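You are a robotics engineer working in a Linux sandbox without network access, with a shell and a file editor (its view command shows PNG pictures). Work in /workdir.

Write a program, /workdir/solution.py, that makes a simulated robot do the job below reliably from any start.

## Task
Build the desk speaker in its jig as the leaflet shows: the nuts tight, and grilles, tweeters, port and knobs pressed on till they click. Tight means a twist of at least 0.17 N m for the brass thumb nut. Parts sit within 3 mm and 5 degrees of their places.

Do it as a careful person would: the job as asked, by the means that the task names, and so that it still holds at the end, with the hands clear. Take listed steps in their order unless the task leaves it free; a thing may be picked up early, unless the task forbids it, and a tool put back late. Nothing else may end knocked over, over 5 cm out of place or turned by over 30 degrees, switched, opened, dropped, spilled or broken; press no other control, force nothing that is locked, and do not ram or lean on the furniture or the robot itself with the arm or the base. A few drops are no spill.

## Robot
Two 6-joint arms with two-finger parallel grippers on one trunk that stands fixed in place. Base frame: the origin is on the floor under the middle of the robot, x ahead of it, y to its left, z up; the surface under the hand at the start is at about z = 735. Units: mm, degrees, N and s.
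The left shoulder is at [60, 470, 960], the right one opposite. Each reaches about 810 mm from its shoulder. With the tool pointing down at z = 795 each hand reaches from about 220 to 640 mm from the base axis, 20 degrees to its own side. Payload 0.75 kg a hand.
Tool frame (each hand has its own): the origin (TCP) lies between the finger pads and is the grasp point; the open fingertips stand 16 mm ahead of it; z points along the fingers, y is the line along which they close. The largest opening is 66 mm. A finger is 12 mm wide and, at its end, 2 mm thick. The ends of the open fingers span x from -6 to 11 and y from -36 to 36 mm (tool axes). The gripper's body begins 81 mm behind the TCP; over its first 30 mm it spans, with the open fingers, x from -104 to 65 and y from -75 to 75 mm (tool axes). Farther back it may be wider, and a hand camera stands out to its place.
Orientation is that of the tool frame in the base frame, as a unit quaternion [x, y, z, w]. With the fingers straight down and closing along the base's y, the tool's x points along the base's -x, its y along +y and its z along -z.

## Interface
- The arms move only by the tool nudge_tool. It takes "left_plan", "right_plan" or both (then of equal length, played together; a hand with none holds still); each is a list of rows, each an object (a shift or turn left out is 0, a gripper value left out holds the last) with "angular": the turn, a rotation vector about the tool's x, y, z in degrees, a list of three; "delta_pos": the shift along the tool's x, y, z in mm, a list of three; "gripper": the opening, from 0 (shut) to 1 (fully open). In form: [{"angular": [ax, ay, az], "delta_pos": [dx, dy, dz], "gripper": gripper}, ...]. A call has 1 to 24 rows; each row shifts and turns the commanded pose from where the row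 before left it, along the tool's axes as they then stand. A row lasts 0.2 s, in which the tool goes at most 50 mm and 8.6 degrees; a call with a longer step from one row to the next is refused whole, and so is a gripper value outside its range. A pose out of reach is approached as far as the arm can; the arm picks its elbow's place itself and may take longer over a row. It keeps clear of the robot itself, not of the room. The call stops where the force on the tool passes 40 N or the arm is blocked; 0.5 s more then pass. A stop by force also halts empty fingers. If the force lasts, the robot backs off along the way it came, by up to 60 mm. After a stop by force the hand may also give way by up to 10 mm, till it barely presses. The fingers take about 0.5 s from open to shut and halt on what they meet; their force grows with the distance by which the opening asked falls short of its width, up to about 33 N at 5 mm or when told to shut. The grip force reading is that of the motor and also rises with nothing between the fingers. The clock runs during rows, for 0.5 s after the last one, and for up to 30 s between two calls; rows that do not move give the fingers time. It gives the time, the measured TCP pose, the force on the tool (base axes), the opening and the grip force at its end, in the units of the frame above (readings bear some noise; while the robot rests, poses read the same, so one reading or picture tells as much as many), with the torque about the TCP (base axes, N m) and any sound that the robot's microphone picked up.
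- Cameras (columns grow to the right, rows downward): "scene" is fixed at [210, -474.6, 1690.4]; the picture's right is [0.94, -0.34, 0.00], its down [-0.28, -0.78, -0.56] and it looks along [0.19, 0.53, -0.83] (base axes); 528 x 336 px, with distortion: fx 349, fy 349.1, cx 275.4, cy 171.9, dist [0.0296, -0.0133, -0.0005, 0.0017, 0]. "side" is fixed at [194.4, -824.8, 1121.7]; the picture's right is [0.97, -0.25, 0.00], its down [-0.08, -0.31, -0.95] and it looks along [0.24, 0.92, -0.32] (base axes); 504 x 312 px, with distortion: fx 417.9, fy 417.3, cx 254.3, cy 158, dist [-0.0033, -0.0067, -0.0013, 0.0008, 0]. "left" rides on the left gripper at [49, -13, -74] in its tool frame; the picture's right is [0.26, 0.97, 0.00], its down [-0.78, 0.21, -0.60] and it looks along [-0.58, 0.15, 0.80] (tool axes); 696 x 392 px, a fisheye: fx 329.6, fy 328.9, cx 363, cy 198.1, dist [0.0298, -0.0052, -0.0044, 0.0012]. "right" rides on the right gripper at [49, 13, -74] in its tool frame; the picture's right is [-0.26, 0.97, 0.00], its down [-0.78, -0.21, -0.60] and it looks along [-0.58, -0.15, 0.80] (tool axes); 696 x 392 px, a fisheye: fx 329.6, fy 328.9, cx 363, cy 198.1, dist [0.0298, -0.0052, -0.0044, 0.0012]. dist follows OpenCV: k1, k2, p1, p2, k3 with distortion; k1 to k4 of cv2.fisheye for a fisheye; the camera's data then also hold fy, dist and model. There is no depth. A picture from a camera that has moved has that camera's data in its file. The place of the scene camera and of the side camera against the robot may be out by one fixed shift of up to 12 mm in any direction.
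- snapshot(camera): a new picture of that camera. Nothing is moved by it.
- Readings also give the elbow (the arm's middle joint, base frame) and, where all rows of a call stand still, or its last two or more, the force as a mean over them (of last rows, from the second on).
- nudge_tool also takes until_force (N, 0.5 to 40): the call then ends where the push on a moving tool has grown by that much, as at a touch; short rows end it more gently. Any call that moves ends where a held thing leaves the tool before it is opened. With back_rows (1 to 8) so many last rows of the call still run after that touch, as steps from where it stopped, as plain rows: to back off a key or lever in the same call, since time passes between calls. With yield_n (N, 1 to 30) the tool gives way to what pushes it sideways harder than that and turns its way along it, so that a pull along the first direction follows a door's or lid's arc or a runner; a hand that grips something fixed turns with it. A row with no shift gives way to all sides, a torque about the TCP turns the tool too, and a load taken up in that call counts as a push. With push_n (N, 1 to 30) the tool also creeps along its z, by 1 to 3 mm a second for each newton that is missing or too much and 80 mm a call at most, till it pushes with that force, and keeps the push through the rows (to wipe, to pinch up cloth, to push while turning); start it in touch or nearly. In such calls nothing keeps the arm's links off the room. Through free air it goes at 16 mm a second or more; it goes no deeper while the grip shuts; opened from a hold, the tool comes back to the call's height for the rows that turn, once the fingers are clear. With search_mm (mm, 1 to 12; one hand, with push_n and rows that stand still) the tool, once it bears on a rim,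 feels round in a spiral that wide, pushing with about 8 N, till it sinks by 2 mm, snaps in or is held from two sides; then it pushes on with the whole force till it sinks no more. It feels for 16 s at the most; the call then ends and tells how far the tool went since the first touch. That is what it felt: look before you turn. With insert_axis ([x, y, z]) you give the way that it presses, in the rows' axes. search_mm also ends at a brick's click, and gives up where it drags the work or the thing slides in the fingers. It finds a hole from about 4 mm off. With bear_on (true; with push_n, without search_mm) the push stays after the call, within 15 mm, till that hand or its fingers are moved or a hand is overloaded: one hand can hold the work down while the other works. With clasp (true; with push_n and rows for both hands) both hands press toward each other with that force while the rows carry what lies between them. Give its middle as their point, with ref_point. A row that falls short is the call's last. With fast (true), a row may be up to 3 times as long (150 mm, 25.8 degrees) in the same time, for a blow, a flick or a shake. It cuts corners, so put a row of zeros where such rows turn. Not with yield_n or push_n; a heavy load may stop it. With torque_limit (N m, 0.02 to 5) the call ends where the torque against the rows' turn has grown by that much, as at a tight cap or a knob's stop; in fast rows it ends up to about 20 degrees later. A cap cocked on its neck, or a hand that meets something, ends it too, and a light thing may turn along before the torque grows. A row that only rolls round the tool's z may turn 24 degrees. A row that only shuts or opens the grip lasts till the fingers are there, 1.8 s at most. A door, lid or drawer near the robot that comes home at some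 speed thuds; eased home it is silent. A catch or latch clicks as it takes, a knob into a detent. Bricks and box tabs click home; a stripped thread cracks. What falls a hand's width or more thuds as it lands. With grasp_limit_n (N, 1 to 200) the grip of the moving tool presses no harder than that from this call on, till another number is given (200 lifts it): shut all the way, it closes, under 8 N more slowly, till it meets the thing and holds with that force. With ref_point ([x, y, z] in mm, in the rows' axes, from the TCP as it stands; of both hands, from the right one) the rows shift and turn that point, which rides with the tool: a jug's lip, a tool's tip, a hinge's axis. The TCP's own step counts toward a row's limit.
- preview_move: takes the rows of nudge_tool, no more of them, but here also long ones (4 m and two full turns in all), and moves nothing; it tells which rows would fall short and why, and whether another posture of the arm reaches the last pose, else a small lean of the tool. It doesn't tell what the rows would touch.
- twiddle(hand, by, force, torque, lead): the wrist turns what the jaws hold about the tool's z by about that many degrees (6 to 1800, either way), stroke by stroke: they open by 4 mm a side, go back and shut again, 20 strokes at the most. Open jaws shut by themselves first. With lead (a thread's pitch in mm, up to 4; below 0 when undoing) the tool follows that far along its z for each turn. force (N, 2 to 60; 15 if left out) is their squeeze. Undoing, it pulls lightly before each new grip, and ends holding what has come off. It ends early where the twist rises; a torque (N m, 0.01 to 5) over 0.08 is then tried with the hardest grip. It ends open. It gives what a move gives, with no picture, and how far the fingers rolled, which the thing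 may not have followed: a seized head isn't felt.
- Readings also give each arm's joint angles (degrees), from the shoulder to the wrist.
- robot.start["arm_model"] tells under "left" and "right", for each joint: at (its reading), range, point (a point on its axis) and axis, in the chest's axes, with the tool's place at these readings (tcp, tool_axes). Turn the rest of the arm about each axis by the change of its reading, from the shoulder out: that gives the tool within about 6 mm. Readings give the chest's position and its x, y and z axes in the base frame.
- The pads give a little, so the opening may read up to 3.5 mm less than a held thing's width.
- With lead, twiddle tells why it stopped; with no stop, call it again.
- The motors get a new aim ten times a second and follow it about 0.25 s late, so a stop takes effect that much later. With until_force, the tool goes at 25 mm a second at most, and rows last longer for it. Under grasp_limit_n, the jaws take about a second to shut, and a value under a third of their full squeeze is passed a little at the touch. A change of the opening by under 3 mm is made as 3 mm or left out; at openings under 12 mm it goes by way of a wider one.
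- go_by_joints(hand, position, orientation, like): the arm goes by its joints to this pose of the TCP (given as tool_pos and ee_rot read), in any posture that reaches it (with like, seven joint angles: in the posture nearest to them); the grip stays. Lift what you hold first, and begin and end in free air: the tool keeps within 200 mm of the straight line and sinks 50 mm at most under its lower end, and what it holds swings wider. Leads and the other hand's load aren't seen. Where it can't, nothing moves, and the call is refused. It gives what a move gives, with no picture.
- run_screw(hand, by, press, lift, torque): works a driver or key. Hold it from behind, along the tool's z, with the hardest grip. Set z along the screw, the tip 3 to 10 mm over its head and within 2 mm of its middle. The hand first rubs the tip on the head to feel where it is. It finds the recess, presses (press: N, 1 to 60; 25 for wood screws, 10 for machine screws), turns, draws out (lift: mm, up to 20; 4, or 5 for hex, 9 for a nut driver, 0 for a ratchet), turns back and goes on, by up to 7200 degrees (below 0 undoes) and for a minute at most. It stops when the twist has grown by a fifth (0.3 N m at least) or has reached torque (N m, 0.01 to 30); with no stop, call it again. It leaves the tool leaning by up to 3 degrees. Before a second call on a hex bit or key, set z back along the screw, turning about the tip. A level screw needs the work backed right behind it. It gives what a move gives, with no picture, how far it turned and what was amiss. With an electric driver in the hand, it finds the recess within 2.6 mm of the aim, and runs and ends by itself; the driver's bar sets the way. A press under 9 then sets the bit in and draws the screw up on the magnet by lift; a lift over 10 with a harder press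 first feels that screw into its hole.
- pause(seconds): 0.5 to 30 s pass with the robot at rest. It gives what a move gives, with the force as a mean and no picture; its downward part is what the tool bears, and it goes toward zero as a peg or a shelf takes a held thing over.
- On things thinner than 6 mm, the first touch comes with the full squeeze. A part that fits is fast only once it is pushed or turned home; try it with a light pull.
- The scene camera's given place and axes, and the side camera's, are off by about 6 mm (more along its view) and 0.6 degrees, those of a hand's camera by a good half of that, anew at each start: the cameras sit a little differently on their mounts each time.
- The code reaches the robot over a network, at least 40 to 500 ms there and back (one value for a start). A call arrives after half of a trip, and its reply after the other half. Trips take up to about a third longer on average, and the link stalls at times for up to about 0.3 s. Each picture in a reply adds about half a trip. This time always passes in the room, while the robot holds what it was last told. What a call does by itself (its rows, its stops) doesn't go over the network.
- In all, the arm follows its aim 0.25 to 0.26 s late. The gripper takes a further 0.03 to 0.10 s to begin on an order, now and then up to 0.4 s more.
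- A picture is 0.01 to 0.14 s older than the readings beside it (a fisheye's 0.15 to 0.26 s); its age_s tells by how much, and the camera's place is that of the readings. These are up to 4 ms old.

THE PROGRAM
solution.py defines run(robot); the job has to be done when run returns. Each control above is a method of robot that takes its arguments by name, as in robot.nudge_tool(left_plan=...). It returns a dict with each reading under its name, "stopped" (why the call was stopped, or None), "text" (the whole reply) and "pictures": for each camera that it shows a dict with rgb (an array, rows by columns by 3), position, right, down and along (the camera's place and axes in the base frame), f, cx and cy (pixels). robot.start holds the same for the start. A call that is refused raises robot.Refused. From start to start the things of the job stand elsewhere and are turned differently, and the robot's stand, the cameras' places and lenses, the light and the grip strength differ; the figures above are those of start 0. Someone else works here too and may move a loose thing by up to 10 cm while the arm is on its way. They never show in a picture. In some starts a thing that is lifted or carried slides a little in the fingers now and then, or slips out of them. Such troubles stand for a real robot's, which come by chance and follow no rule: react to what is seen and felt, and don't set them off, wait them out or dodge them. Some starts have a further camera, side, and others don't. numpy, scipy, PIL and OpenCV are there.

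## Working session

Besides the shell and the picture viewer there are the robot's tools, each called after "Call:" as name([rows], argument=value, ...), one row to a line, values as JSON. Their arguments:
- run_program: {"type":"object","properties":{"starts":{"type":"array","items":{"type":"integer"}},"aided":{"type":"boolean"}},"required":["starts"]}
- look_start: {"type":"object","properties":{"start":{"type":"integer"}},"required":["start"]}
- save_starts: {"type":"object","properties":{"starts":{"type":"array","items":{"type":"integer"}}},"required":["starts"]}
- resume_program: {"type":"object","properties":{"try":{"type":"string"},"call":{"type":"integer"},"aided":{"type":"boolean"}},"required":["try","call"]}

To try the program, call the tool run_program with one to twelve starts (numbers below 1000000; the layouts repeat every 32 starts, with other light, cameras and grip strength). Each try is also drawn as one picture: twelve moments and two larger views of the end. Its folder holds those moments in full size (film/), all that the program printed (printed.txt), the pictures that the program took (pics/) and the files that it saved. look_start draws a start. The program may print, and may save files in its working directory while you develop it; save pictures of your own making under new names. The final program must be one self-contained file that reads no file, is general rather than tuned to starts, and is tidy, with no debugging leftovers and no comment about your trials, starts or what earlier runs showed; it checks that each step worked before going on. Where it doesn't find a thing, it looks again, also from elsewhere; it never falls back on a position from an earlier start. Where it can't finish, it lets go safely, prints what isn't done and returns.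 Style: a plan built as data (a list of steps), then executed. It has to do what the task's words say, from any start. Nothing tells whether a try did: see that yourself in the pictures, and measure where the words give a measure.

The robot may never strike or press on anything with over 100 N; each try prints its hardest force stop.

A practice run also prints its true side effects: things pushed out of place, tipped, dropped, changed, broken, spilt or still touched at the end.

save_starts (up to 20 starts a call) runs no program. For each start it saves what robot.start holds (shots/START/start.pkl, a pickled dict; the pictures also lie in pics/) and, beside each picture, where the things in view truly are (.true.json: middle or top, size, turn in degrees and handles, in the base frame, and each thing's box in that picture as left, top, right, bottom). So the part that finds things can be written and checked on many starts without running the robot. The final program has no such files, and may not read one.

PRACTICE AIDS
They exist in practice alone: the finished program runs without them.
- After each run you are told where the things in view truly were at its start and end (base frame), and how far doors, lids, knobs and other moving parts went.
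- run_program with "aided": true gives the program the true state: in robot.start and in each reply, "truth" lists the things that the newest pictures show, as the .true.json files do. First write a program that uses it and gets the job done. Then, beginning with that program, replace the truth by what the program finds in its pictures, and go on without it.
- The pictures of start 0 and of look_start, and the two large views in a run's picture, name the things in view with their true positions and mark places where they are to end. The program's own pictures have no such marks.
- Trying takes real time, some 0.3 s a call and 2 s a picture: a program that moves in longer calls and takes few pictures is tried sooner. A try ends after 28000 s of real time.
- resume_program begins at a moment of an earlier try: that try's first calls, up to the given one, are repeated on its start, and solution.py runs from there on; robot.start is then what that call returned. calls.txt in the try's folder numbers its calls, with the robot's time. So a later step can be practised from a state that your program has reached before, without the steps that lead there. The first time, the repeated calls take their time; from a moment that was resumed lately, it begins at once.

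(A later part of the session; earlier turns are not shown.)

```bash
cd /workdir; cat src/h_bench.py src/f_find.py
```

```text
# ---------------------------------------------------------------------------------------------
# The bench: what lies where
# ---------------------------------------------------------------------------------------------

CABINET_REGION = ((300, 700), (-250, 320))
KIT_REGION = ((-250, 170), (-545, 520))  # from the cabinet; another job's things lie beyond
STANDS_BEGIN, TRUNK_FRONT = 165.0, 185.0
# In the order in which they are looked for: how many the kit has, and the least quality of a sighting.
KIT = {BAFFLE: (1, 0.42), GRILLE: (2, 0.42), TWEETER: (2, 0.45), NUT: (4, 0.5), KNOB: (2, 0.45), BATTERY: (1, 0.3),
       PORT: (1, 0.52), DRIVER: (2, 0.45), AMPLIFIER: (1, 0.4), FULL_RACK: (1, 0.35), PAD: (2, 0.45)}


class Part:
    def __init__(self, kind, T):
        self.kind, self.T, self.fitted = kind, T, False


def covers(shape, T, point, margin):
    """Whether a point lies within a margin of a shape's footprint."""
    local = apply(inv(T), point)[:2]
    if not len(shape.boxes):
        return np.linalg.norm(local) < shape.high[0] + margin
    return bool(np.all((local > shape.low[:2] - margin) & (local < shape.high[:2] + margin)))


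def quality(view, kind, fit, others):
    like, in_sight = likeness(view, kind.shape, fit.T, others)
    return fit.share * like * min(1.0, in_sight / 0.6)


def sightings(view, kind, region, others, foot=None, taken=()):
    """The poses at which a picture shows a part of this kind, each with its quality."""
    def free(T):
        return not any(covers(shape, U, T[:3, 3], 0.6 * min(kind.size) / 2) for shape, U in taken)

    found = []
    for _, T in candidates(view, kind, region, kind.foot if foot is None else foot, free=free):
        leeway = [5, 5, 1.5, 0.3, 0.3, 0.01 if kind.round else 6]
        fits = [view.search(kind.shape, U, leeway, None, 20, others) if kind.shape.plain
                else view.fit(kind.shape, U, leeway, None, others, (4, 3, 2))
                for U in (T @ upright(0, 0, 0, yaw) for yaw in range(0, kind.period, 90))]
        found.append(max(((quality(view, kind, fit, others), fit.T) for fit in fits), key=lambda pair: pair[0]))
    return found


def best_places(found, least, apart):
    """Joins the sightings of one thing. Those that several pictures agree on come first."""
    places = []
    for score, T in sorted(found, key=lambda pair: -pair[0]):
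        twin = next((place for place in places if distance(place[1], T) < apart), None)
        if twin is not None:
            twin[0].append(score)
        elif score > least:
            places.append(([score], T))
    places.sort(key=lambda place: -place[0][0] - 0.3 * sum(place[0][1:2]))
    trace("places", [(np.round(scores[:3], 2).tolist(), T[:2, 3].round().tolist()) for scores, T in places])
    return [T for _, T in places]


class Bench:
    def __init__(self, calibration):
        self.calibration, self.parts, self.fixtures, self.host = calibration, [], [], CABINET.shape
        self.awkward = []  # the tool's poses at which the step in hand has failed

    @property
    def cabinet(self):
        return self.calibration.cabinet()

    def loose(self, kind):
        return [part for part in self.parts if part.kind is kind and not part.fitted]

    def lacking(self):
        return [kind for kind, (count, _) in KIT.items()
                if len(self.loose(DIVIDER if kind is FULL_RACK else kind)) < count]

    def others(self, *without):
        """The parts as pairs of shape and pose."""
        return [(part.kind.shape, part.T) for part in self.parts if part not in without]

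    def things(self, *without):
        return [(self.host, self.cabinet), *self.others(*without)]

    def mark_fitted(self, part, seat):
        """Once the baffle is on, it and what it covers count as the cabinet."""
        part.fitted, part.T = True, self.cabinet @ seat
        if part.kind is BAFFLE:
            self.host, self.parts = CLOSED_CABINET, [part for part in self.parts if not part.fitted]

    def foreseen(self, part, plan):
        """The bench as it will be when a part's turn comes, if it is the last of its kind."""
        bench = Bench(self.calibration)
        bench.fixtures, bench.parts = self.fixtures, [Part(other.kind, other.T) for other in self.parts if other is not part]
        for step in plan:
            if bench.loose(step.kind):
                bench.mark_fitted(bench.loose(step.kind)[0], step.seat)
            elif step.kind is part.kind:
                break
        return bench

    def region(self):
        return np.array(KIT_REGION) + self.cabinet[:2, 3:]

    def find_cabinet(self, views):
        fits = [(view.search(CABINET.shape, T, [12, 12, 12, 4, 4, 4], view.eye, 16), view) for view in views
                for _, T in candidates(view, CABINET, CABINET_REGION, yaws=np.arange(-30, 31, 3), most=3)]
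        fit, view = max(fits, key=lambda pair: pair[0].share * min(pair[0].count, 400), default=(Fit(None), None))
        trace("cabinet", fit.share, fit.count)
        if fit.share < 0.62 or fit.count < 200:
            return False
        self.calibration.x[24:] = *fit.T[:2, 3], yaw_of(fit.T)
        self.calibration.learn(view.side, view.q, inv(view.T) @ fit.T, fit.information)
        return True

    def calibrate(self, views):
        """Learns the arms' errors from where the empty cabinet shows in the pictures."""
        for view in sorted(views, key=lambda view: np.linalg.norm(view.eye - self.cabinet[:3, 3])):
            view.recalibrate(self.calibration)
            fit = view.search(CABINET.shape, self.cabinet, [12, 12, 12, 4, 4, 4], view.eye, 50)
            trace("calibrate", view.side, fit.share, fit.count, twist_between(self.cabinet, fit.T, view.eye))
            if fit.share > 0.55 and fit.count > 100:
                self.calibration.learn(view.side, view.q, inv(view.T) @ fit.T, fit.information)

    def find_parts(self, views):
        """Adds the parts that are still lacking, as far as the pictures show them."""
        for view in views:
            view.recalibrate(self.calibration)
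        for kind in self.lacking():
            least = KIT[kind][1]
            region, things = self.region(), self.things()
            if kind.foot > TABLE or kind is PAD:
                region[0, 1] -= 45
            found = [pair for view in views for pair in sightings(view, kind, region, things, taken=things + self.fixtures)]
            trace("kind", kind.name)
            for T in best_places(found, least, max(14, 0.4 * min(kind.size))):
                if kind in self.lacking() and not any(
                        covers(kind.shape, part.T, T[:3, 3], 12) for part in self.loose(kind)):
                    self.add(kind, upright(*T[:2, 3], kind.foot, yaw_of(T)))

    def find_stray(self, view, kind, near):
        """Gives the part that the picture shows about a place: on the table, on its stand, or in or on the cabinet."""
        things, region = self.things(), near[:2, None] + (-150, 150)
        found = [pair for foot in {TABLE, kind.foot}
                 for pair in sightings(view, kind, region, things, foot, things + self.fixtures * (foot == TABLE))]
        inner = CABINET_FOOT + (FACE if self.host is CLOSED_CABINET else FLOOR)
        found += [(score, T) for score, T in sightings(view, kind, region, things, inner, things[1:])
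                  if covers(self.host, self.cabinet, T[:3, 3], 0)]
        places = best_places(found, KIT.get(kind, KIT[FULL_RACK])[1], 14)
        if not places:
            return None
        self.parts.append(Part(kind, levelled(places[0])))
        return self.parts[-1]

    def add(self, kind, T):
        if kind is FULL_RACK:
            self.fixtures.append((RACK, T))
            self.parts += [Part(DIVIDER, T @ pose((0, y, 0))) for y in RACK_SLOTS]
        else:
            self.fixtures += [(REST, T)] if kind is BAFFLE else []
            self.parts.append(Part(kind, T))

    def relief(self, *without):
        return Relief(self.things(*without) + self.fixtures + [(JIG, self.cabinet)], self.cabinet[0, 3] + STANDS_BEGIN)


class Relief:
    """A map of the heights of the things on the bench, as they are and grown by some margins."""

    CORNER, CELLS = np.array([100, -800]), (750, 1600)
    MARGINS, PENALTIES = (0, 2, 5, 11), np.array([20.0, 3.0, 1.2, 0.5])
    DEEPEST = 8.0  # the hand is somewhat slimmer than its points

    def __init__(self, things, stands):
        self.stands = stands
        heights = np.full(self.CELLS[::-1], TABLE - 1, np.float32)
        tops = [(apply(T, size[5] * UP)[2], self._outline(kind, size, T))
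                for shape, T in things for kind, size, _, _ in shape.solids]
        for top, outline in sorted(tops, key=lambda pair: pair[0]):
            cv2.fillConvexPoly(heights, np.rint(16 * (outline - self.CORNER)).astype(np.int32), float(top), shift=4)
        self.heights = np.array([cv2.dilate(heights, cv2.getStructuringElement(cv2.MORPH_ELLIPSE, (2 * m + 1,) * 2))
                                 for m in self.MARGINS])

    @staticmethod
    def _outline(kind, size, T):
        if kind == "box":
            return apply(T, size[[[0, 1, 5], [3, 1, 5], [3, 4, 5], [0, 4, 5]]])[:, :2]
        angle = np.linspace(0, 2 * np.pi, 20, False)
        return apply(T, size[[0, 1, 5]] + size[3] * np.c_[np.cos(angle), np.sin(angle), 0 * angle])[:, :2]

    def depths(self, points):
        """How far the points lie below the surface at the most, for each margin."""
        cells = np.clip(np.rint(points[:, :2] - self.CORNER).astype(int), 0, np.array(self.CELLS) - 1)
        return (self.heights[:, cells[:, 1], cells[:, 0]] - points[:, 2]).max(1)

    def top_under(self, point):
        """The height of the highest thing within a hand's breadth of a point."""
        return float(self.depths(point * (1, 1, 0) + np.array([(x, y, 0) for x in (-40, 0, 40) for y in (-40, 0, 40)]))[-1])

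    def overreach(self, points):
        """How far the points reach into where the leaflet and the other stands may be."""
        high = points[points[:, 2] > TABLE + 30]
        return (high[:, 0] - self.stands - np.minimum(0.3 * (high[:, 2] - TABLE), 35)).max(initial=0)

    def penalty(self, points):
        """What it counts against a pose that its points come near things, the stands or the trunk."""
        depths, near = self.depths(points), 0.08 * max(0, TRUNK_FRONT - points[:, 0].min())
        if depths[0] > self.DEEPEST:
            return np.inf
        return self.PENALTIES @ np.clip(depths / 8, 0, 5) ** 0.5 + 0.15 * self.overreach(points) + near

# ---------------------------------------------------------------------------------------------
# Finding parts in a picture
# ---------------------------------------------------------------------------------------------

class Plan:
    """A picture redrawn from above for one height, with the direction of its edges."""

    def __init__(self, view, z, region, step):
        (x0, x1), (y0, y1) = region
        self.origin, self.step = np.array([x0, y0]), step
        columns, rows = int((x1 - x0) / step / 8) + 1, int((y1 - y0) / step / 8) + 1
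        x, y = np.meshgrid(x0 + step * (8 * np.arange(columns) + 3.5), y0 + step * (8 * np.arange(rows) + 3.5))
        pixels = view.project(np.dstack([x, y, z + 0 * x])).astype(np.float32)
        pixels = cv2.resize(pixels, (8 * columns, 8 * rows), interpolation=cv2.INTER_LINEAR)
        self.image = cv2.GaussianBlur(cv2.remap(view.image, pixels, None, cv2.INTER_LINEAR), (0, 0), 0.7)
        self.shown = cv2.erode(cv2.remap(view.free, pixels, None, cv2.INTER_NEAREST), np.ones((3, 3)))
        dx, dy = (cv2.Sobel(self.image, cv2.CV_32F, a, 1 - a) / 8 for a in (1, 0))
        xx, xy, yy = (dx * dx).sum(2), (dx * dy).sum(2), (dy * dy).sum(2)
        faint = np.square(0.018 * (np.linalg.norm(self.image, axis=2) + 60))
        self.field = [part * self.shown / (xx + yy + faint) for part in (xx - yy, 2 * xy)]

    def outline_scores(self, size, yaw):
        """How well an outline of this size and turn matches the edges about each place."""
        if len(size) == 1:
            normal = np.linspace(0, 2 * np.pi, 90, False)
            points = size[0] / 2 * np.c_[np.cos(normal), np.sin(normal)]
        else:
            a, b = (np.arange(-length / 2 + 1, length / 2, 1.0) for length in size)
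            points = np.vstack([np.c_[a, 0 * a + s * size[1] / 2] for s in SIGNS]
                               + [np.c_[0 * b + s * size[0] / 2, b] for s in SIGNS]) @ rot_z(yaw)[:2, :2].T
            normal = np.radians(yaw + np.r_[np.full(2 * len(a), 90), np.zeros(2 * len(b))])
        cells = np.rint(points / self.step).astype(int)
        half = np.abs(cells).max()
        total = 0
        for field, weights in zip(self.field, (np.cos(2 * normal), np.sin(2 * normal))):
            kernel = np.zeros((2 * half + 1, 2 * half + 1), np.float32)
            np.add.at(kernel, (cells[:, 1] + half, cells[:, 0] + half), weights / len(points))
            total = total + cv2.filter2D(field, -1, kernel, borderType=cv2.BORDER_CONSTANT)
        return total


def colour_gap(seen, expected):
    """How unlike two colours are: hue counts for much, brightness for little."""
    a, b = np.log(seen + 25), np.log(expected + 25)
    light = (a - b).mean(-1)
    hue = np.linalg.norm(a - b - light[..., None], axis=-1)
    vivid = np.linalg.norm(b - b.mean(-1, keepdims=True), axis=-1)
    return np.hypot(hue / (0.22 + 0.55 * vivid), light / 0.9)


def white_balance(view):
    """The gains that make the table look grey."""
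    colours = view.image[::4, ::4][view.free[::4, ::4] > 0]
    dull = colours[(np.ptp(colours, axis=1) < 0.16 * colours.max(1)) & (colours.mean(1) > 70)]
    return np.array(GREY) / np.median(dull, 0) if len(dull) > 200 else np.ones(3)


def likeness(view, shape, T, others=()):
    """The share of the shape's pixels in sight that have its colours, and the share in sight."""
    ends = np.array([shape.low, shape.high])
    corners = view.project(apply(T, [(x, y, z) for x in ends[:, 0] for y in ends[:, 1] for z in ends[:, 2]]))
    pixels = np.dstack(np.meshgrid(*np.linspace(corners.min(0), corners.max(0), 28).T)).reshape(-1, 2)
    rays = view.rays(pixels)
    whole = np.isfinite(shape.cast(apply(inv(T), view.eye), rays @ T[:3, :3])[0])
    _, colours, which = cast_scene([(shape, T), *others], view.eye, rays)
    shown = (which == 0) & view.shows(pixels)
    if shown.sum() < 5:
        return 0.0, 0.0
    gaps = colour_gap(view.sample(pixels[shown]) * view.gains, colours[shown])
    return float(np.mean(1 / (1 + gaps ** 4))), shown.sum() / whole.sum()


def candidates(view, kind, region, foot=TABLE, yaws=None, most=6, free=lambda T: True):
    """Places where the picture shows the outline and the colour of a kind of part."""
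    step = 3.0 if kind.radius > 100 else 1.5
    plan = Plan(view, foot + kind.level, region, step)
    inner = max(3, int(0.6 * min(kind.size) / step))
    fitting = colour_gap(cv2.blur(plan.image, (inner, inner)) * view.gains, kind.colour) < 1.6
    if not (fitting & (plan.shown > 0)).any():
        return []
    if yaws is None:
        yaws = [0] if kind.round else np.arange(0, 180, max(3, 300 / kind.radius))
    scores = np.array([plan.outline_scores(kind.size, yaw) for yaw in yaws])
    best = scores.max(0) * fitting
    apart = 2 * int(max(8, min(kind.size) / 3) / step) + 1
    peaks = np.argwhere((best == cv2.dilate(best, np.ones((apart, apart)))) & (best > 0.2))
    found = [(best[v, u], upright(*(plan.origin + step * np.array([u, v])), foot, yaws[scores[:, v, u].argmax()]))
             for v, u in peaks[np.argsort(-best[tuple(peaks.T)])[:8 * most]]]
    return [(score, T) for score, T in found if free(T)][:most]
```

```bash
cd /workdir; cat src/i_plan.py src/d_models.py
```

```text
# ---------------------------------------------------------------------------------------------
# Choosing how to hold a part, and by which way it gets to its place
# ---------------------------------------------------------------------------------------------

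PICK_SLACK, RELEASE_SLACK = 11.0, 6.0
RELAY_COST, HOPELESS = 5.0, 40.0
LONGEST_STROKE = 240
BACKED_OFF = pose((15, 0, -70))


class Slant:
    """A turn of a part about its lowest corner, with a shift that keeps that corner off the walls till it is so deep.

    righting: row by row, the shares of the turn and of the shift, and a swing to the side in degrees."""

    def __init__(self, corner, turn, shift, depth=0.0, righting=()):
        self.corner, self.turn, self.shift = (np.array(vector, float) for vector in (corner, turn, shift))
        self.depth, self.righting = depth, righting

    def pose(self, turn=1.0, shift=1.0, swing=0.0):
        return shifted(turned(pose(), rot_z(swing) @ rot(turn * self.turn), self.corner), shift * self.shift)


SQUARE = Slant((0, 0, 0), (0, 0, 0), (0, 0, 0))


class Step:
    """A part and its seat in the cabinet's axes.

    entry: how far over the seat it may first touch. finish: how it is fixed there.
    release: how it lies in the seat when it is let go. slant: how it is held to get one corner in first.
    hover: where it is held for the first look, from its first touch. stop: another seat to change grip in.
    slack: how far aside of the seat it may show at the end."""

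    def __init__(self, kind, seat, entry=0.0, finish="set_down", release=SQUARE, slant=SQUARE, hover=(0, 0, 9),
                 stop=None, slack=4.5):
        self.kind, self.entry, self.finish, self.slant, self.slack = kind, entry, finish, slant, slack
        self.seat, self.hover = pose(seat) if np.ndim(seat) == 1 else seat, np.array(hover, float)
        self.release = self.seat @ release.pose()
        self.stop = stop and Step(kind, stop, entry, finish, release, slant, hover)

    def approach(self, cabinet):
        return shifted(cabinet @ self.release @ self.slant.pose(), self.entry * UP + self.hover)


class Hold:
    """A hand on a part. G is the tool's pose in the part's axes; stroke is how far it can turn the part in its seat."""

    def __init__(self, side, grip, turn):
        self.side, self.grip, self.pitch, self.stroke = side, grip, turn[1], 0
        self.G = self.planned = grip.tool(*turn)
        self.cost = grip.cost + 0.05 * max(self.pitch, -2 * self.pitch)


class Leg:
    """One carry, to a step's seat. At each end the part counts as turned within its symmetry as the hold needs."""

    def __init__(self, cost, hold=None, step=None, first_turn=None, last_turn=None):
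        self.cost, self.hold, self.step, self.first_turn, self.last_turn = cost, hold, step, first_turn, last_turn


def posture_cost(side, T, longest, lowest):
    """What it counts against a pose that the arm is near its limits there."""
    spare = longest - stretch(side, T)
    if spare < 2:
        return np.inf
    _, lift, elbow, roll, bend, spin = joints_of(side, T)
    if lift > lowest or elbow > 165 or abs(roll) > 115 or not 24 < bend < 118 or abs(spin) > 158:
        return np.inf
    return max(0, 16 - spare) / 6 + max(0, lift - lowest + 5) / 3 + max(0, 50 - bend) / 12 + (spin / 110) ** 2


def shortlist(table):
    """The two cheapest holds for each arm and pitch, the cheapest first."""
    holds = []
    for hold in sorted(table, key=lambda hold: table[hold][0]):
        if sum((other.side, other.pitch) == (hold.side, hold.pitch) for other in holds) < 2:
            holds.append(hold)
    return holds


class Planner:
    """Its tables give, for each hold that works at a place, the cost and the part's best turn for it."""

    def __init__(self, bench, part):
        self.bench, self.part, self.kind, self.relief = bench, part, part.kind, bench.relief(part)
        self.limits = {side: (bench.calibration.longest(side), bench.calibration.lowest(side)) for side in SIDES}
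        self.turns = [upright(0, 0, 0, -yaw) for yaw in range(0, 360, self.kind.period)]
        self.holds = [Hold(side, grip, turn) for side in SIDES for grip in self.kind.grips for turn in grip.turns]

    def cost(self, hold, T, approach, slack, bound=np.inf):
        side, grasp = hold.side, T @ hold.G
        cost = posture_cost(side, approach @ hold.G, *self.limits[side]) + hold.cost
        if cost >= bound or any(np.isinf(posture_cost(side, U, *self.limits[side])) for U in (grasp, grasp @ BACKED_OFF)):
            return np.inf
        for failed in self.bench.awkward:
            twist = twist_between(failed, grasp, failed[:3, 3])
            cost += 4 * np.exp(-np.sum(np.square(twist / (60, 60, 60, 20, 20, 20))))
        return cost + self.relief.penalty(apply(grasp, hand_points(side, min(FULL_OPENING, hold.grip.width + slack))))

    def table(self, holds, T, approach, slack):
        table = {}
        for hold in holds:
            for turn in self.turns:
                bound = table.get(hold, (np.inf,))[0]
                cost = self.cost(hold, T @ turn, approach @ turn, slack, bound)
                if cost < bound:
                    table[hold] = cost, turn
        return table

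    def taking(self, holds, T):
        return self.table(holds, T, lifted(T, self.kind.height + 10), PICK_SLACK)

    def hardship(self, T):
        """The cost of the easiest way to take the part from a pose."""
        return min([HOPELESS] + [cost for cost, _ in self.taking(self.holds, T).values()])

    def giving(self, holds, step):
        cabinet = self.bench.cabinet
        if step.finish == "sweep":
            return self.sweeping(holds, [cabinet @ step.along(run, 0) for run in np.linspace(0, step.length, 20)])
        if step.finish == "screw_on":
            return self.turning(holds, cabinet @ step.release, step.approach(cabinet))
        table = self.table(holds, cabinet @ step.release, step.approach(cabinet), RELEASE_SLACK)
        if step.finish == "bed_down":
            return {hold: (cost + max(0, abs(hold.pitch) - 14), turn) for hold, (cost, turn) in table.items()}
        return table

    def sweeping(self, holds, poses):
        """A sweep costs as much as its worst pose."""
        table = self.table(holds, poses[0], lifted(poses[0], RIM), 0)
        return {hold: (max([cost] + [self.cost(hold, T, T, 0) for T in poses]), turn) for hold, (cost, turn) in table.items()}

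    def turning(self, holds, T, approach):
        """For a nut, the best turn is the one from which the hand can go on clockwise the farthest."""
        table = {}
        for hold in holds:
            costs = [self.cost(hold, T @ turn, approach @ turn, PICK_SLACK) for turn in self.turns] * 2
            spins = [joints_of(hold.side, T @ turn @ hold.G)[5] for turn in self.turns] * 2
            for first, turn in enumerate(self.turns):
                for last in range(first + 1, first + LONGEST_STROKE // self.kind.period + 1):
                    if abs(spins[last] - spins[last - 1]) > 60:
                        break
                    stroke = (last - first) * self.kind.period
                    cost = max(costs[first:last + 1]) + 500 / stroke
                    if cost < table.get(hold, (np.inf,))[0]:
                        table[hold], hold.stroke = (cost, turn), stroke
        return table

    def stops(self, step):
        """Where the part may be put down for a while: a free seat, or a free place on the table between the arms."""
        cabinet = self.bench.cabinet
        seats = [stop for stop in [step.stop]
                 if stop and all(distance(part.T, cabinet @ stop.seat) > 20 for part in self.bench.parts)]
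        if self.kind.foot > TABLE:
            return seats
        angle = np.linspace(0, 2 * np.pi, 24, False)
        disc = np.vstack([r * np.c_[np.cos(angle), np.sin(angle), 0 * angle]
                          for r in np.linspace(0, self.kind.radius, 5)])
        spots = [upright(cabinet[0, 3] - back, aside, TABLE) for aside in sorted(range(-200, 201, 20), key=abs)
                 for back in (190, 165, 140, 115)]
        chosen = []
        for T in spots:
            if all(distance(T, U) > 30 for U in chosen) and self.relief.depths(apply(T, disc))[-1] < 0:
                chosen.append(T)
        return seats + [Step(self.kind, inv(cabinet) @ T @ upright(0, 0, 0, yaw), hover=(0, 0, 14))
                        for T in chosen[:12] for yaw in range(0, self.kind.period, 30)]

    def first_leg(self, step):
        """The first carry of the best way to a step's seat, straight or by a stop where the grip is changed."""
        taking, giving = self.taking(self.holds, self.part.T), self.giving(self.holds, step)
        best = min((Leg(taking[hold][0] + giving[hold][0], hold, step, taking[hold][1], giving[hold][1])
                    for hold in taking if hold in giving), key=lambda leg: leg.cost, default=Leg(np.inf))
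        first, second = shortlist(taking), shortlist(giving)
        if first and second and best.cost > taking[first[0]][0] + giving[second[0]][0] + RELAY_COST:
            for stop in self.stops(step):
                again = self.taking(second, self.bench.cabinet @ stop.seat)
                onward = RELAY_COST + min((again[hold][0] + giving[hold][0] for hold in again), default=np.inf)
                for hold, (cost, turn) in self.giving(first, stop).items():
                    if taking[hold][0] + cost + onward < best.cost:
                        best = Leg(taking[hold][0] + cost + onward, hold, stop, taking[hold][1], turn)
        return best if best.cost < np.inf else Leg(np.inf)

# ---------------------------------------------------------------------------------------------
# The kit. Each part's origin is the middle of its underside, its axes are the cabinet's when fitted
# ---------------------------------------------------------------------------------------------

GREY, PLY, WALNUT, SHADOW = (165, 165, 162), (235, 190, 130), (125, 85, 55), (45, 35, 25)
BLACK, BRASS, SILVER, WHITE = (35, 33, 32), (215, 165, 45), (215, 215, 215), (235, 232, 222)
RED, GREEN, BLUE, FOAM = (200, 25, 28), (20, 125, 55), (15, 100, 200), (215, 200, 105)
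STEEL = (150, 155, 147)

CABINET_FOOT = TABLE - 0.7
FLOOR, RIM, FACE, STUD_TOP, SHAFT_TOP = 8.8, 69.7, 78.7, 87.0, 89.8
END_WALL = 135.5
SIGNS = (1, -1)
STUDS = [(-50, 120), (50, 120), (-50, -120), (50, -120)]


def cabinet_solids():
    solids = [box((-61, 61), (-131, 131), (0, FLOOR), (200, 160, 110), False)]
    solids += [cylinder(x, y, (RIM, STUD_TOP), 5, SILVER) for x, y in STUDS]
    for s in SIGNS:
        solids += [box((s * 61, s * 70), (-140, 140), (0, RIM), WALNUT),
                   box((-61, 61), (s * 131, s * 140), (0, RIM), WALNUT),
                   box((s * 60.99, s * 61), (-131, 131), (FLOOR, FLOOR + 0.01), WALNUT),
                   box((-61, 61), (s * 130.99, s * 131), (FLOOR, FLOOR + 0.01), WALNUT),
                   cylinder(16, s * 21, (FLOOR, 17.7), 4, (170, 115, 20)),
                   box((-48.2, -3.8), (s * 33.9, s * 36.7), (FLOOR, 16.3), BLACK),
                   box((-48.2, -45.4), (s * 14.4, s * 36.7), (FLOOR, 16.3), BLACK),
                   box((-6.6, -3.8), (s * 14.4, s * 36.7), (FLOOR, 16.3), BLACK)]
        for u in SIGNS:
            solids += [box((u * 39.3, u * 61), (s * 109.3, s * 131), (FLOOR, RIM), PLY)]
            solids += [box((u * 55.1, u * 61), (s * 42 + k * 3.4, s * 42 + k * 8.5), (FLOOR, 66.9), PLY)
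                       for k in SIGNS]
    return solids


def baffle_solids(z=0.0):
    holes = [(-26, 0, 28)] + [(x, y, 6.3) for x, y in STUDS]
    for s in SIGNS:
        holes += [(-18, s * 78, 42), (38, s * 78, 24), (39, s * 16, 9)]
    return [box((-70, 70), (-140, 140), (z, z + 9), (245, 195, 125))] + [
        spot(x, y, z + 9, diameter, SHADOW) for x, y, diameter in holes]


def closed_cabinet_solids():
    return [box((-70, 70), (-140, 140), (0, RIM), WALNUT), *baffle_solids(RIM),
            *[cylinder(x, y, (FACE, STUD_TOP), 5, SILVER) for x, y in STUDS],
            *[cylinder(39, s * 16, (FACE, SHAFT_TOP - 1), 6, STEEL) for s in SIGNS]]


def amplifier_solids():
    solids = [box(span(0, 44.4), span(0, 56.8), (0, 1.6), GREEN), box((-19.1, -5.1), span(0, 21.6), (1.6, 20.5), BLACK)]
    for s in SIGNS:
        solids += [box(span(8, 17.3), span(s * 16, 15.3), (1.6, 24.55), (60, 130, 85), False),
                   box(span(8, 17.3), span(s * 16, 15.3), (24.55, 24.6), WHITE),
                   cylinder(8, s * 16, (24.6, 78.5), 6, STEEL), spot(8, s * 16, 80.5, 4.2, WHITE),
                   spot(-15, s * 21, 1.6, 4.3, (75, 85, 72))]
    return solids


def pad_shape(width):
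    return Cushion(78, width, 28, FOAM)


FULL_SQUEEZE, LIGHT_SQUEEZE = 200, 6
OUTWARD_PITCHES = (0, 8, 16, 20, 24, 28, 32, 40)
PITCHES = OUTWARD_PITCHES + (-10, -20, -30)


class Grip:
    """Where the fingertips go on a part, how the hand may be turned there, and what counts against it."""

    def __init__(self, point, width, yaws=(0,), pitches=PITCHES, cost=0.0):
        self.point, self.width, self.cost = np.array(point, float), width, cost
        self.turns = list(product(yaws, pitches))

    def tool(self, yaw, pitch):
        """The tool's pose in the part's axes, with the fingertips' lowest corner at the grip's height."""
        R = pointing(yaw, pitch)
        return pose(self.point + TIP_HALF_WIDTH * abs(R[2, 0]) * UP - R @ TIP, R)


class Kind:
    """A sort of part.

    outline: the height and size of its plainest rim. period: the least turn that leaves it the same.
    foot: the height that it lies at in the kit. crisp: whether its edges tell how far away it is.
    rim: the opening at which the fingertips bear on its rim, to press it home."""

    def __init__(self, name, shape, outline, colour, period, grips,
                 foot=TABLE, weight=0.3, squeeze=FULL_SQUEEZE, crisp=True, rim=None):
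        self.name, self.shape, self.colour = name, shape, np.array(colour, float)
        self.level, self.size, self.period, self.grips = outline[0], outline[1:], period, grips
        self.foot, self.weight, self.squeeze, self.crisp, self.rim = foot, weight, squeeze, crisp, rim
        self.round = len(self.size) == 1
        self.height = self.shape.high[2]
        self.radius = self.size[0] / 2 if self.round else float(np.hypot(*self.shape.high[:2]))
        self.middle = self.height / 2 * UP


def round_kind(name, solids, level, diameter, colour, grip_height, plain=False, **more):
    return Kind(name, Shape(solids, 1.5, plain), (level, diameter), colour, 15, [Grip((0, 0, grip_height), diameter)], **more)


CABINET = Kind("cabinet", Shape(cabinet_solids()), (RIM, 140, 280), (150, 110, 70), 180, [])
CLOSED_CABINET = Shape(closed_cabinet_solids())
# One finger goes into the port's hole, and the more it slants, the farther forward.
BAFFLE = Kind("baffle", Shape(baffle_solids()), (9, 140, 280), PLY, 360,
              [Grip((-53.8, s * pitch / 6, pitch / 20 - 1), 32.5, (s * 90,), (pitch,), 0.4 * max(0, pitch - 28))
               for s in SIGNS for pitch in (0, 8, 16, 24, 28, 32, 36)], foot=TABLE + 20, weight=2.0)
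# By one of its shafts the amplifier can be held from any side on which the other is out of the fingers' way.
SHAFT_GRIPS = [Grip(rot_z(yaw) @ (3, 0, 0) + (8, s * 16, 63), 6, (yaw,), (26, 30, 34, 38, 42, 46), 8.0)
               for s in SIGNS for yaw in range(-90 * s - 105, -90 * s + 106, 15)]
AMPLIFIER = Kind("amplifier", Shape(amplifier_solids(), 2.0, plain=True), (1.6, 44.4, 56.8), (70, 125, 85), 360,
                 [Grip((8, 0, 12), 47.4, (0, 180)), Grip((4, 0, 17), 47.4, (0, 180), cost=0.8),
                  Grip((8, 0, 62), 38, (0, 180), cost=3.5), *SHAFT_GRIPS])
BATTERY = Kind("battery", Shape([box(span(0, 34.7), span(0, 63.2), (1, 18.3), BLUE),
                                 box(span(0, 16.4), span(0, 50.8), (18.3, 18.6), WHITE)], 2.0),
               (17, 37, 66), (100, 150, 210), 180,
               [Grip((0, y, z), 37, (90,), cost=0.03 * abs(y) + 0.2 * (z - 9))
                for y in (0, 10, -10, 20, -20, 26, -26) for z in (9, 12)], weight=0.9)
# Held off its middle, a divider's near end shows to the camera.
DIVIDER = Kind("divider", Shape([box(span(0, 120), span(0, 4.9), (0, 60), PLY)], 2.0, plain=True),
               (60, 120.8, 6), PLY, 180,
               [Grip((-30, 0, z), 6, pitches=OUTWARD_PITCHES, cost=0.1 * (z - 35)) for z in (35, 43)],
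               foot=TABLE + 5, crisp=False)
PAD = Kind("pad", pad_shape(45.5), (28, 78, 46), FOAM, 180,
           [Grip((x, 0, z), 44, pitches=[pitch for pitch in PITCHES if abs(x - 0.85 * pitch) <= 22],
                 cost=0.02 * abs(x) + 0.4 * (z - 18)) for x in (0, 7, -7, 14, -14) for z in (18, 21)],
           weight=0.0, squeeze=LIGHT_SQUEEZE, crisp=False)
NUT = round_kind("nut", [cylinder(0, 0, (0, 3), 10, BRASS, False), cylinder(0, 0, (3, 12.2), 24.5, BRASS),
                         spot(0, 0, 12.2, 6, (130, 100, 30))], 12.2, 24.5, BRASS, 3.0, plain=True, squeeze=LIGHT_SQUEEZE)
DRIVER = round_kind("driver", [cylinder(0, 0, (0, 11), 32, BLACK), cylinder(0, 0, (11, 16), 33, BLACK, False),
                               cylinder(0, 0, (16, 21.6), 38, BLACK, False), cylinder(0, 0, (21.6, 29.1), 51.6, SILVER),
                               spot(0, 0, 32.1, 42, SILVER)], 29.1, 51.6, SILVER, 22.0, plain=True)
GRILLE = round_kind("grille", [cylinder(0, 0, (0, 14.2), 58, (45, 45, 45))], 14.2, 58, (60, 60, 60), 5.0, rim=50)
TWEETER = round_kind("tweeter", [cylinder(0, 0, (0, 10.5), 23, BLACK), cylinder(0, 0, (10.5, 19), 32.3, SILVER),
                                 spot(0, 0, 19, 21.4, (70, 68, 68))], 19, 32.3, (130, 130, 130), 11.5, rim=27)
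PORT = round_kind("port", [cylinder(0, 0, (0, 35.4), 27.4, BLACK), cylinder(0, 0, (35.4, 42.1), 39, (50, 48, 46)),
                           spot(0, 0, 42.1, 26.9, (12, 12, 12))], 42.1, 39, BLACK, 35.5, rim=31)
KNOB = round_kind("knob", [cylinder(0, 0, (0, 15.5), 20.2, RED)], 15.5, 20.2, RED, 5.0, rim=8)

RACK_SLOTS = (22, -22)
RACK = Shape([box(span(0, 84), (y + s * 3.5, y + s * 13), (-5, 18), WALNUT, False) for s in SIGNS for y in RACK_SLOTS])
FULL_RACK = Kind("divider rack", Shape(RACK.solids + [box(span(0, 120.8), span(y, 6), (0, 60), PLY) for y in RACK_SLOTS]),
                 (60, 120.8, 50), (150, 115, 70), 180, [], foot=DIVIDER.foot)
REST = Shape([box(span(0, 96), span(0, 94), (-20, -0.1), PLY)])
JIG = Shape([box((u * 41, u * 86), (s * 105, s * 161), (0, 17), PLY) for u in SIGNS for s in SIGNS])

# ---------------------------------------------------------------------------------------------
# The hand, in tool axes
# ---------------------------------------------------------------------------------------------

MIRROR = {"left": 1, "right": -1}
FULL_OPENING = 66.0
TIP = np.array([4.5, 0.0, 15.0])
TIP_HALF_WIDTH = 5.0
PINCH = TIP - 6 * UP
# Sections through a finger: z, its two ends along x, and its two faces outward of the opening.
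FINGER = [(14.3, (-0.5, 9.5), (0.0, 1.8)), (-38.0, (-19.0, 20.1), (4.8, 22.9)),
          (-50.0, (-23.5, 28.0), (5.0, 36.0)), (-81.0, (-34.0, 30.0), (6.0, 38.0))]
# The undersides of the left hand's body, its far bracket and its camera: two ends as x and z, and the span along y.
HAND_FACES = [((-32, -81), (34, -81), (-75, 75)), ((-32, -105), (-104, -98), (-25, 25)),
              ((34, -86), (57, -69), (-30, 1)), ((57, -69), (76, -85), (-30, 1))]


def finger_pieces(width):
    """The corners of the convex pieces of both fingers."""
    return [np.array([(x, s * (width / 2 + y), z) for z, xs, ys in pair for x in xs for y in ys])
            for s in SIGNS for pair in zip(FINGER, FINGER[1:])]


class FingerOutline:
    """The dark outline of the open fingers, as a hand's own camera sees it."""

    def __init__(self, width):
        (z0, x0, y0), (z1, x1, y1) = FINGER[:2]
        lines = [((x1[0], y1[0], z1), (x0[0], y0[0], z0), 18), ((x0[0], y0[0], z0), (x0[1], y0[0], z0), 4),
                 ((x0[1], y0[1] * 0.7, z0), (x1[1], y1[1], z1), 22)]
        rows = []
        for s in SIGNS:
            for start, end, count in lines:
                start, end = ((np.add(p, (0, width / 2, 0))) * (1, s, 1) for p in (start, end))
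                along = np.linspace(0, 1, count + 2)[1:-1, None]
                rows.append(np.c_[start + along * (end - start), np.tile(-s * unit(end - start), (count, 1))])
        self.rows = np.vstack(rows)

    def seen(self, view, T, others=(), most=None):
        return self.rows, unit(np.ones((len(self.rows), 3)))


@cache
def hand_points(side, width):
    """Points spread over the fingers and over the underside of the hand's body."""
    points = []
    for (z0, xs0, ys0), (z1, xs1, ys1) in zip(FINGER, FINGER[1:]):
        for s in np.linspace(0, 1, int((z0 - z1) / 3.5)):
            xs, ys = np.add(xs0, s * np.subtract(xs1, xs0)), np.add(ys0, s * np.subtract(ys1, ys0))
            points += [(x, sign * (width / 2 + y), z0 + s * (z1 - z0))
                       for x in np.linspace(*xs, 5) for y in ys for sign in SIGNS]
    for start, end, ys in HAND_FACES:
        points += [(x, MIRROR[side] * y, z) for x, z in np.linspace(start, end, 7)
                   for y in np.linspace(*ys, 5 + (ys[1] - ys[0]) // 12)]
    return np.array(points)
```

```bash
cd /workdir/tmp; cat t51.py; python t51.py 018 2>&1 | cut -c1-230 | head -90
```

```text
import glob,re,sys,numpy as np
allp=[]
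for d in sorted(glob.glob('/workdir/runs/%s_start*'%sys.argv[1])):
    out=[];cur=None;P=[]
    for l in open(d+'/trace.txt'):
        w=l.replace('[',' ').replace(']',' ').split()
        if len(w)<3: continue
        if w[2]=='LEG' and w[3]=='nut' and w[5]=='screw_on': cur=[w[6][0]+w[7]+':']; out.append(cur)
        elif w[2]=='tighten':
            a,t=float(w[3]),float(w[4]); lag=a+float(w[10]); lag=(lag+180)%360-180
            if a==10: cur.append('|')
            if float(w[11])>20: P.append((t,lag))
            if t>0.12 or lag>1: cur.append('%d/%d'%(t*100,lag*10))
            if float(w[11])<20: cur.append('off')
        elif w[2] in('LOST','TROUBLE') and cur is not None and w[3]=='nut' and 'slipped' not in l: cur.append(w[2])
    P=np.array(P)
    if len(P):
        k=np.polyfit(P[:,1],P[:,0],1); r=P[:,0]-np.polyval(k,P[:,1])
        print(d[-7:],'k %.3f off %.3f sd %.3f'%(k[0],k[1],r.std()))
    for c in out:
        s=re.sub(r'(\| )+\|','|',' '.join(c))
        if len(c)>1: print('   ',s[:210])
start32 k 0.045 off 0.001 sd 0.029
    l0: | 34/20
    l16: LOST
    l0: | TROUBLE
    l0: | TROUBLE
    l0: | TROUBLE
    l0: | TROUBLE
    l0: | TROUBLE
start33 k 0.126 off -0.010 sd 0.042
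    l0: | 20/13 19/8 13/8 36/25
    l8: | 20/16 30/21 37/25
    r0: | 25/20 20/20 20/18 off -5/13 off | 26/20 30/24 28/21 25/20 15/19 off -7/15 off LOST
start34 k 0.143 off 0.010 sd 0.048
    l0: | 23/14 19/14 17/14 21/18 25/16 24/20 23/19 off -5/15 off LOST
    r16: | 16/11 22/14 20/15 19/15 31/16 24/15 25/15 23/15 15/9 22/10 | 27/19 23/19 25/20 22/16 20/16 20/16 28/19 21/14 23/14 15/9 20/5 | 13/11 13/5 32/20
    r32: | 16/6 28/15 28/13 24/10 21/10 17/5 12/11 | 25/8 20/9 20/5 39/15
start35 k 0.138 off -0.039 sd 0.040
    l0: | 27/25 42/26
    l0: | 26/20 24/18 21/20 19/19 16/15 -10/103 off LOST
    r0: LOST
    r0: LOST
    r0: LOST
    r0: LOST
    r0: LOST
    r0: LOST
    r0: LOST
    r20: LOST
    r20: LOST
    r16: LOST
    r16: LOST
    r16: LOST
    r16: LOST
    r16: LOST
    r16: LOST
    r16: LOST
    r28: LOST
    r28: LOST
start36 k 0.148 off -0.021 sd 0.050
    l8: | 45/28
    l16: LOST
    l8: LOST
    l16: | 40/26
    r0: | 21/21 37/30
    r24: | 19/10 31/20
start37 k 0.155 off -0.039 sd 0.044
    l8: | 22/14 22/15 31/20 44/30
    l24: LOST
    l20: LOST
    l16: LOST
    l16: LOST
    l24: LOST
    l16: LOST
    l32: LOST
    l32: LOST
    l32: LOST
    r0: | 9/10 26/25 35/28
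    r28: | 25/14 35/15
start39 k 0.113 off -0.007 sd 0.063
    l0: | off | off off LOST
    r0: | 11/13 7/11 24/15 21/20 18/20 13/11 off 18/18 off 31/29 off
    r28: | 31/9 35/14
start41 k 0.134 off -0.014 sd 0.053
    l0: | 25/24 25/24 31/26 19/14 16/13 off -10/15 off LOST
    r0: | 27/21 39/29
    r28: | 17/6 23/10 22/10 31/14
start45 k 0.141 off -0.028 sd 0.046
    l0: | 35/20
    l0: | 33/25
    r28: | 13/11 13/10 23/18 30/18 24/16 19/15 15/9 off | 17/11 19/16 27/18 21/19 14/15 17/15 off LOST
start48 k 0.148 off -0.026 sd 0.042
    l24: | 28/16 30/19 38/21
    l24: | 13/6 18/11 21/11 28/15 32/20
    r0: | 15/15 39/30
    r0: | 23/17 22/19 6/10 30/25 35/29
start51 k 0.164 off -0.022 sd 0.039
    l20: | 30/16 35/21
    l8: | 16/10 18/14 24/19 24/15 17/10 14/10 26/20 31/23
    r16: LOST
    r16: | 12/11 24/13 24/15 28/15 22/15 20/14 28/20 32/20
    r32: | 24/10 23/10 30/15 28/14 22/10 16/11 20/10 22/18 | 14/8 13/9 32/16
start55 k 0.126 off -0.013 sd 0.048
    l0: | 15/12 8/10 31/25
    l0: | 19/20 28/24 32/23
    r0: | 28/18 28/16 27/19 19/16 off 0/15 off LOST
```

```bash
cd /workdir; grep -n -E "LEG nut|LOST nut" runs/018_start34/trace.txt | head -4; awk '/LEG nut/{c++} c==1' runs/018_start34/trace.txt | grep -v -E " (host|sight|held|down|settle|feed) " | tail -42 | cut -c1-200; echo; awk '/LEG nut/{c++} c==1' runs/018_start39/trace.txt | grep -v -E " (host|sight|held|down|settle|feed) " | tail -42 | cut -c1-200
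```

```text
229:262 516s LEG nut 3.65 screw_on left 0 240 [415.0 158.3 735.0] -0.00 [476.8 201.5 813.0] 90.28
294:337 671s LOST nut it is not on its stud
297:341 676s LEG nut 3.33 screw_on left 0 240 [475.4 201.1 814.0] -30.00 [476.8 201.5 813.0] 90.28
303:348 687s LOST nut it slipped out of the fingers
279 545s dropped [0.24 -0.86 5.17 -0.03 -0.02 -0.12] 24.00
280 546s lean [0.01 -0.74 5.10 -0.02 -0.02 -0.12]
281 549s scrub 0 -0.78 0.70 2.07 [0.38 0.28 -0.42]
282 552s first stroke 240 [2.55 2.35 -0.26 0.41 0.77 120.4] -0.01
284 556s seated nut 0.71 62 0.50 [-0.74 1.24 5.71 0.91 -0.25 -0.00]
285 561s stroke 3.73 0.05 [-3.25 -2.16 1.87 0.64 0.79 120.0] 22.80
287 565s seated nut 0.86 78 0.63 [-0.83 0.54 2.55 -0.56 1.39 -0.00]
288 570s stroke 4.95 0.04 [-2.18 -1.41 4.37 0.41 0.79 120.2] 22.80
290 574s seated nut 0.87 84 0.65 [-0.66 0.60 0.76 0.31 0.05 0.00]
291 578s stroke 4.91 0.07 [-2.19 -1.40 4.67 0.44 0.80 120.1] 22.80
293 582s seated nut 0.88 84 0.66 [-0.69 0.54 0.18 -0.23 0.53 -0.00]
294 587s stroke 4.47 0.06 [-1.94 -1.34 4.11 0.60 0.70 120.1] 22.80
296 591s seated nut 0.89 86 0.66 [-0.61 0.74 -0.38 0.61 -0.90 -0.00]
297 596s stroke 3.64 0.04 [-1.88 -1.38 3.18 0.50 0.70 119.9] 22.80
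299 600s seated nut 0.88 84 0.66 [-0.71 0.43 0.26 -0.82 0.32 0.00]
300 605s stroke 3.26 0.01 [-2.23 -1.37 2.59 0.78 0.86 119.9] 22.80
302 609s seated nut 0.89 85 0.67 [-0.49 0.19 0.57 -1.33 0.01 0.00]
303 613s stroke 3.09 0.00 [-2.55 -1.62 2.37 0.58 0.91 119.9] 23.00
305 617s seated nut 0.83 77 0.62 [-0.59 0.33 -0.17 -0.85 0.25 -0.00]
306 622s stroke 2.40 0.07 [-2.67 -1.51 2.23 0.76 1.10 120.3] 22.80
308 626s seated nut 0.82 76 0.61 [-0.53 0.55 -0.32 -0.64 0.11 -0.00]
311 630s tighten 10.00 0.01 [-1.79 -0.80 0.22 -0.11 0.19 -9.86] 22.30
312 632s tighten 20.00 -0.02 [-1.41 -1.01 -0.26 -0.14 0.13 -20.3] 22.30
313 633s tighten 30.00 -0.01 [-1.46 -1.01 -0.19 -0.21 0.03 -30.4] 22.30
314 634s tighten 40.00 -0.03 [-1.54 -0.82 -0.31 -0.26 -0.08 -40.1] 22.30
315 635s tighten 50.00 -0.01 [-1.38 -1.11 -0.21 -0.25 -0.11 -50.1] 22.30
316 639s stroke 1.61 0.17 [-15.1 -8.98 -0.11 2.17 1.43 119.5] 10.60
323 654s seated nut 0.87 83 0.66 [-0.76 0.77 -0.33 -0.13 0.05 -0.00]
326 658s tighten 10.00 0.23 [-1.60 0.50 -0.97 0.01 0.17 -8.56] 23.80
327 659s tighten 14.00 0.19 [-1.23 1.04 -1.15 -0.06 0.14 -12.6] 24.00
328 660s tighten 18.00 0.17 [-1.05 0.95 -1.06 -0.01 0.22 -16.6] 24.00
329 661s tighten 22.00 0.08 [-0.82 1.14 -0.87 0.02 0.03 -21.3] 23.80
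330 662s tighten 32.00 0.06 [0.10 1.95 -0.70 0.07 -0.22 -31.8] 22.30
331 663s tighten 42.00 0.21 [-0.09 1.04 -0.78 -0.18 0.05 -40.2] 22.30
332 664s tighten 46.00 0.25 [0.24 1.34 -0.60 -0.14 -0.12 -44.3] 22.60
333 665s tighten 50.00 0.24 [1.23 1.83 -0.60 -0.01 -0.40 -48.0] 22.80
334 666s tighten 54.00 0.23 [1.58 1.93 -0.61 -0.19 -0.40 -52.1] 22.80
335 668s tighten 58.00 -0.00 [6.35 4.36 0.42 0.03 -1.14 -57.4] 17.50
336 669s tighten 68.00 -0.05 [11.6 7.23 1.97 0.40 -1.90 -66.4] 0.00
337 671s LOST nut it is not on its stud
341 676s places [([0.93, 0.07], [475.0, 201.0])]
341 676s look for nut [490.9 211.1 816.6] True [475.4 201.1 814.0]

336 763s LEG nut 3.87 screw_on left 0 225 [345.7 191.7 735.0] -30.00 [437.0 200.6 813.0] 75.30
342 777s shut 24.50 7.00 [0.71 -0.45 3.17]
346 786s line up [1.51 -1.97 -11.2 -0.40 -0.66 0.50]
348 788s line up [0.48 -2.45 6.30 -0.07 0.44 0.39]
350 791s line up [2.61 -0.02 0.85 -0.65 -1.01 -0.55]
356 804s dropped [-0.18 -0.04 2.98 -0.05 -0.13 -0.14] 22.70
357 805s lean [-0.45 0.05 1.36 0.03 -0.01 0.16]
358 808s scrub 0 -0.66 0.07 0.31 [-0.20 -0.03 0.01]
359 812s first stroke 225 [7.57 4.89 0.50 -1.49 0.48 136.3] 0.15
361 816s seated nut 0.67 56 0.60 [0.55 -0.52 5.45 1.53 -2.03 0.02]
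362 825s stroke 4.32 0.01 [-8.80 -4.67 0.52 0.49 0.58 134.2] 22.70
364 834s stroke 3.79 0.09 [-9.25 -5.08 -0.99 0.99 0.87 134.8] 22.70
366 838s seated nut 0.66 57 0.61 [0.89 -0.65 1.90 0.73 -0.30 0.00]
367 844s stroke 4.59 0.16 [-9.35 -5.17 -0.51 0.94 0.87 135.0] 22.70
369 853s stroke 4.06 0.02 [-9.48 -5.23 0.01 0.76 0.95 134.7] 22.70
371 857s seated nut 0.66 57 0.60 [0.91 -0.64 0.43 0.85 0.14 0.00]
372 863s stroke 3.82 0.06 [-9.30 -4.87 -0.87 0.81 0.81 135.0] 22.70
374 872s stroke 3.29 0.06 [-9.44 -5.01 -1.20 0.98 0.88 134.5] 22.70
376 876s seated nut 0.67 58 0.61 [0.84 -0.70 -0.04 1.07 -0.12 0.00]
377 882s stroke 2.74 0.01 [-9.26 -4.81 -1.70 1.09 0.84 134.4] 22.70
379 891s stroke 2.20 0.03 [-8.72 -4.68 -1.89 0.91 0.88 134.5] 23.00
381 895s seated nut 0.64 56 0.59 [0.73 -0.66 -0.08 1.19 0.75 -0.00]
384 901s tighten 10.00 -0.07 [-4.18 1.32 -3.88 0.31 0.50 -10.3] 22.30
385 903s tighten 20.00 -0.00 [-3.80 0.98 -3.89 0.22 0.61 -20.1] 22.30
386 904s tighten 30.00 0.00 [-3.84 0.35 -3.66 0.14 0.39 -30.0] 22.30
387 906s tighten 40.00 0.04 [-3.83 -0.61 -2.70 0.04 0.18 -39.9] 22.30
388 907s tighten 50.00 0.02 [-3.45 -0.98 -3.70 0.10 0.23 -49.7] 22.30
389 911s stroke 1.62 0.07 [-11.9 -6.32 -2.70 1.12 0.83 134.3] 22.30
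393 920s tighten 10.00 -0.08 [-2.88 2.57 -3.99 0.41 0.71 -9.74] 22.70
394 922s tighten 20.00 0.06 [-1.27 3.15 -3.59 0.36 0.27 -19.4] 22.00
395 924s tighten 30.00 -0.03 [5.01 7.54 -0.88 0.23 -0.30 -29.2] 0.00
401 934s seated nut 0.70 62 0.62 [0.88 -0.77 0.89 0.73 -0.61 -0.00]
404 940s tighten 10.00 0.06 [-1.53 6.41 -3.70 0.58 0.68 -9.14] 18.40
405 942s tighten 20.00 -0.03 [4.72 9.19 -0.07 0.28 0.05 -19.7] 0.00
406 944s LOST nut it is not on its stud
410 952s places [([0.9], [437.0, 201.0])]
410 952s look for nut [447.9 213.9 814.3] True [436.5 200.8 814.1]
```

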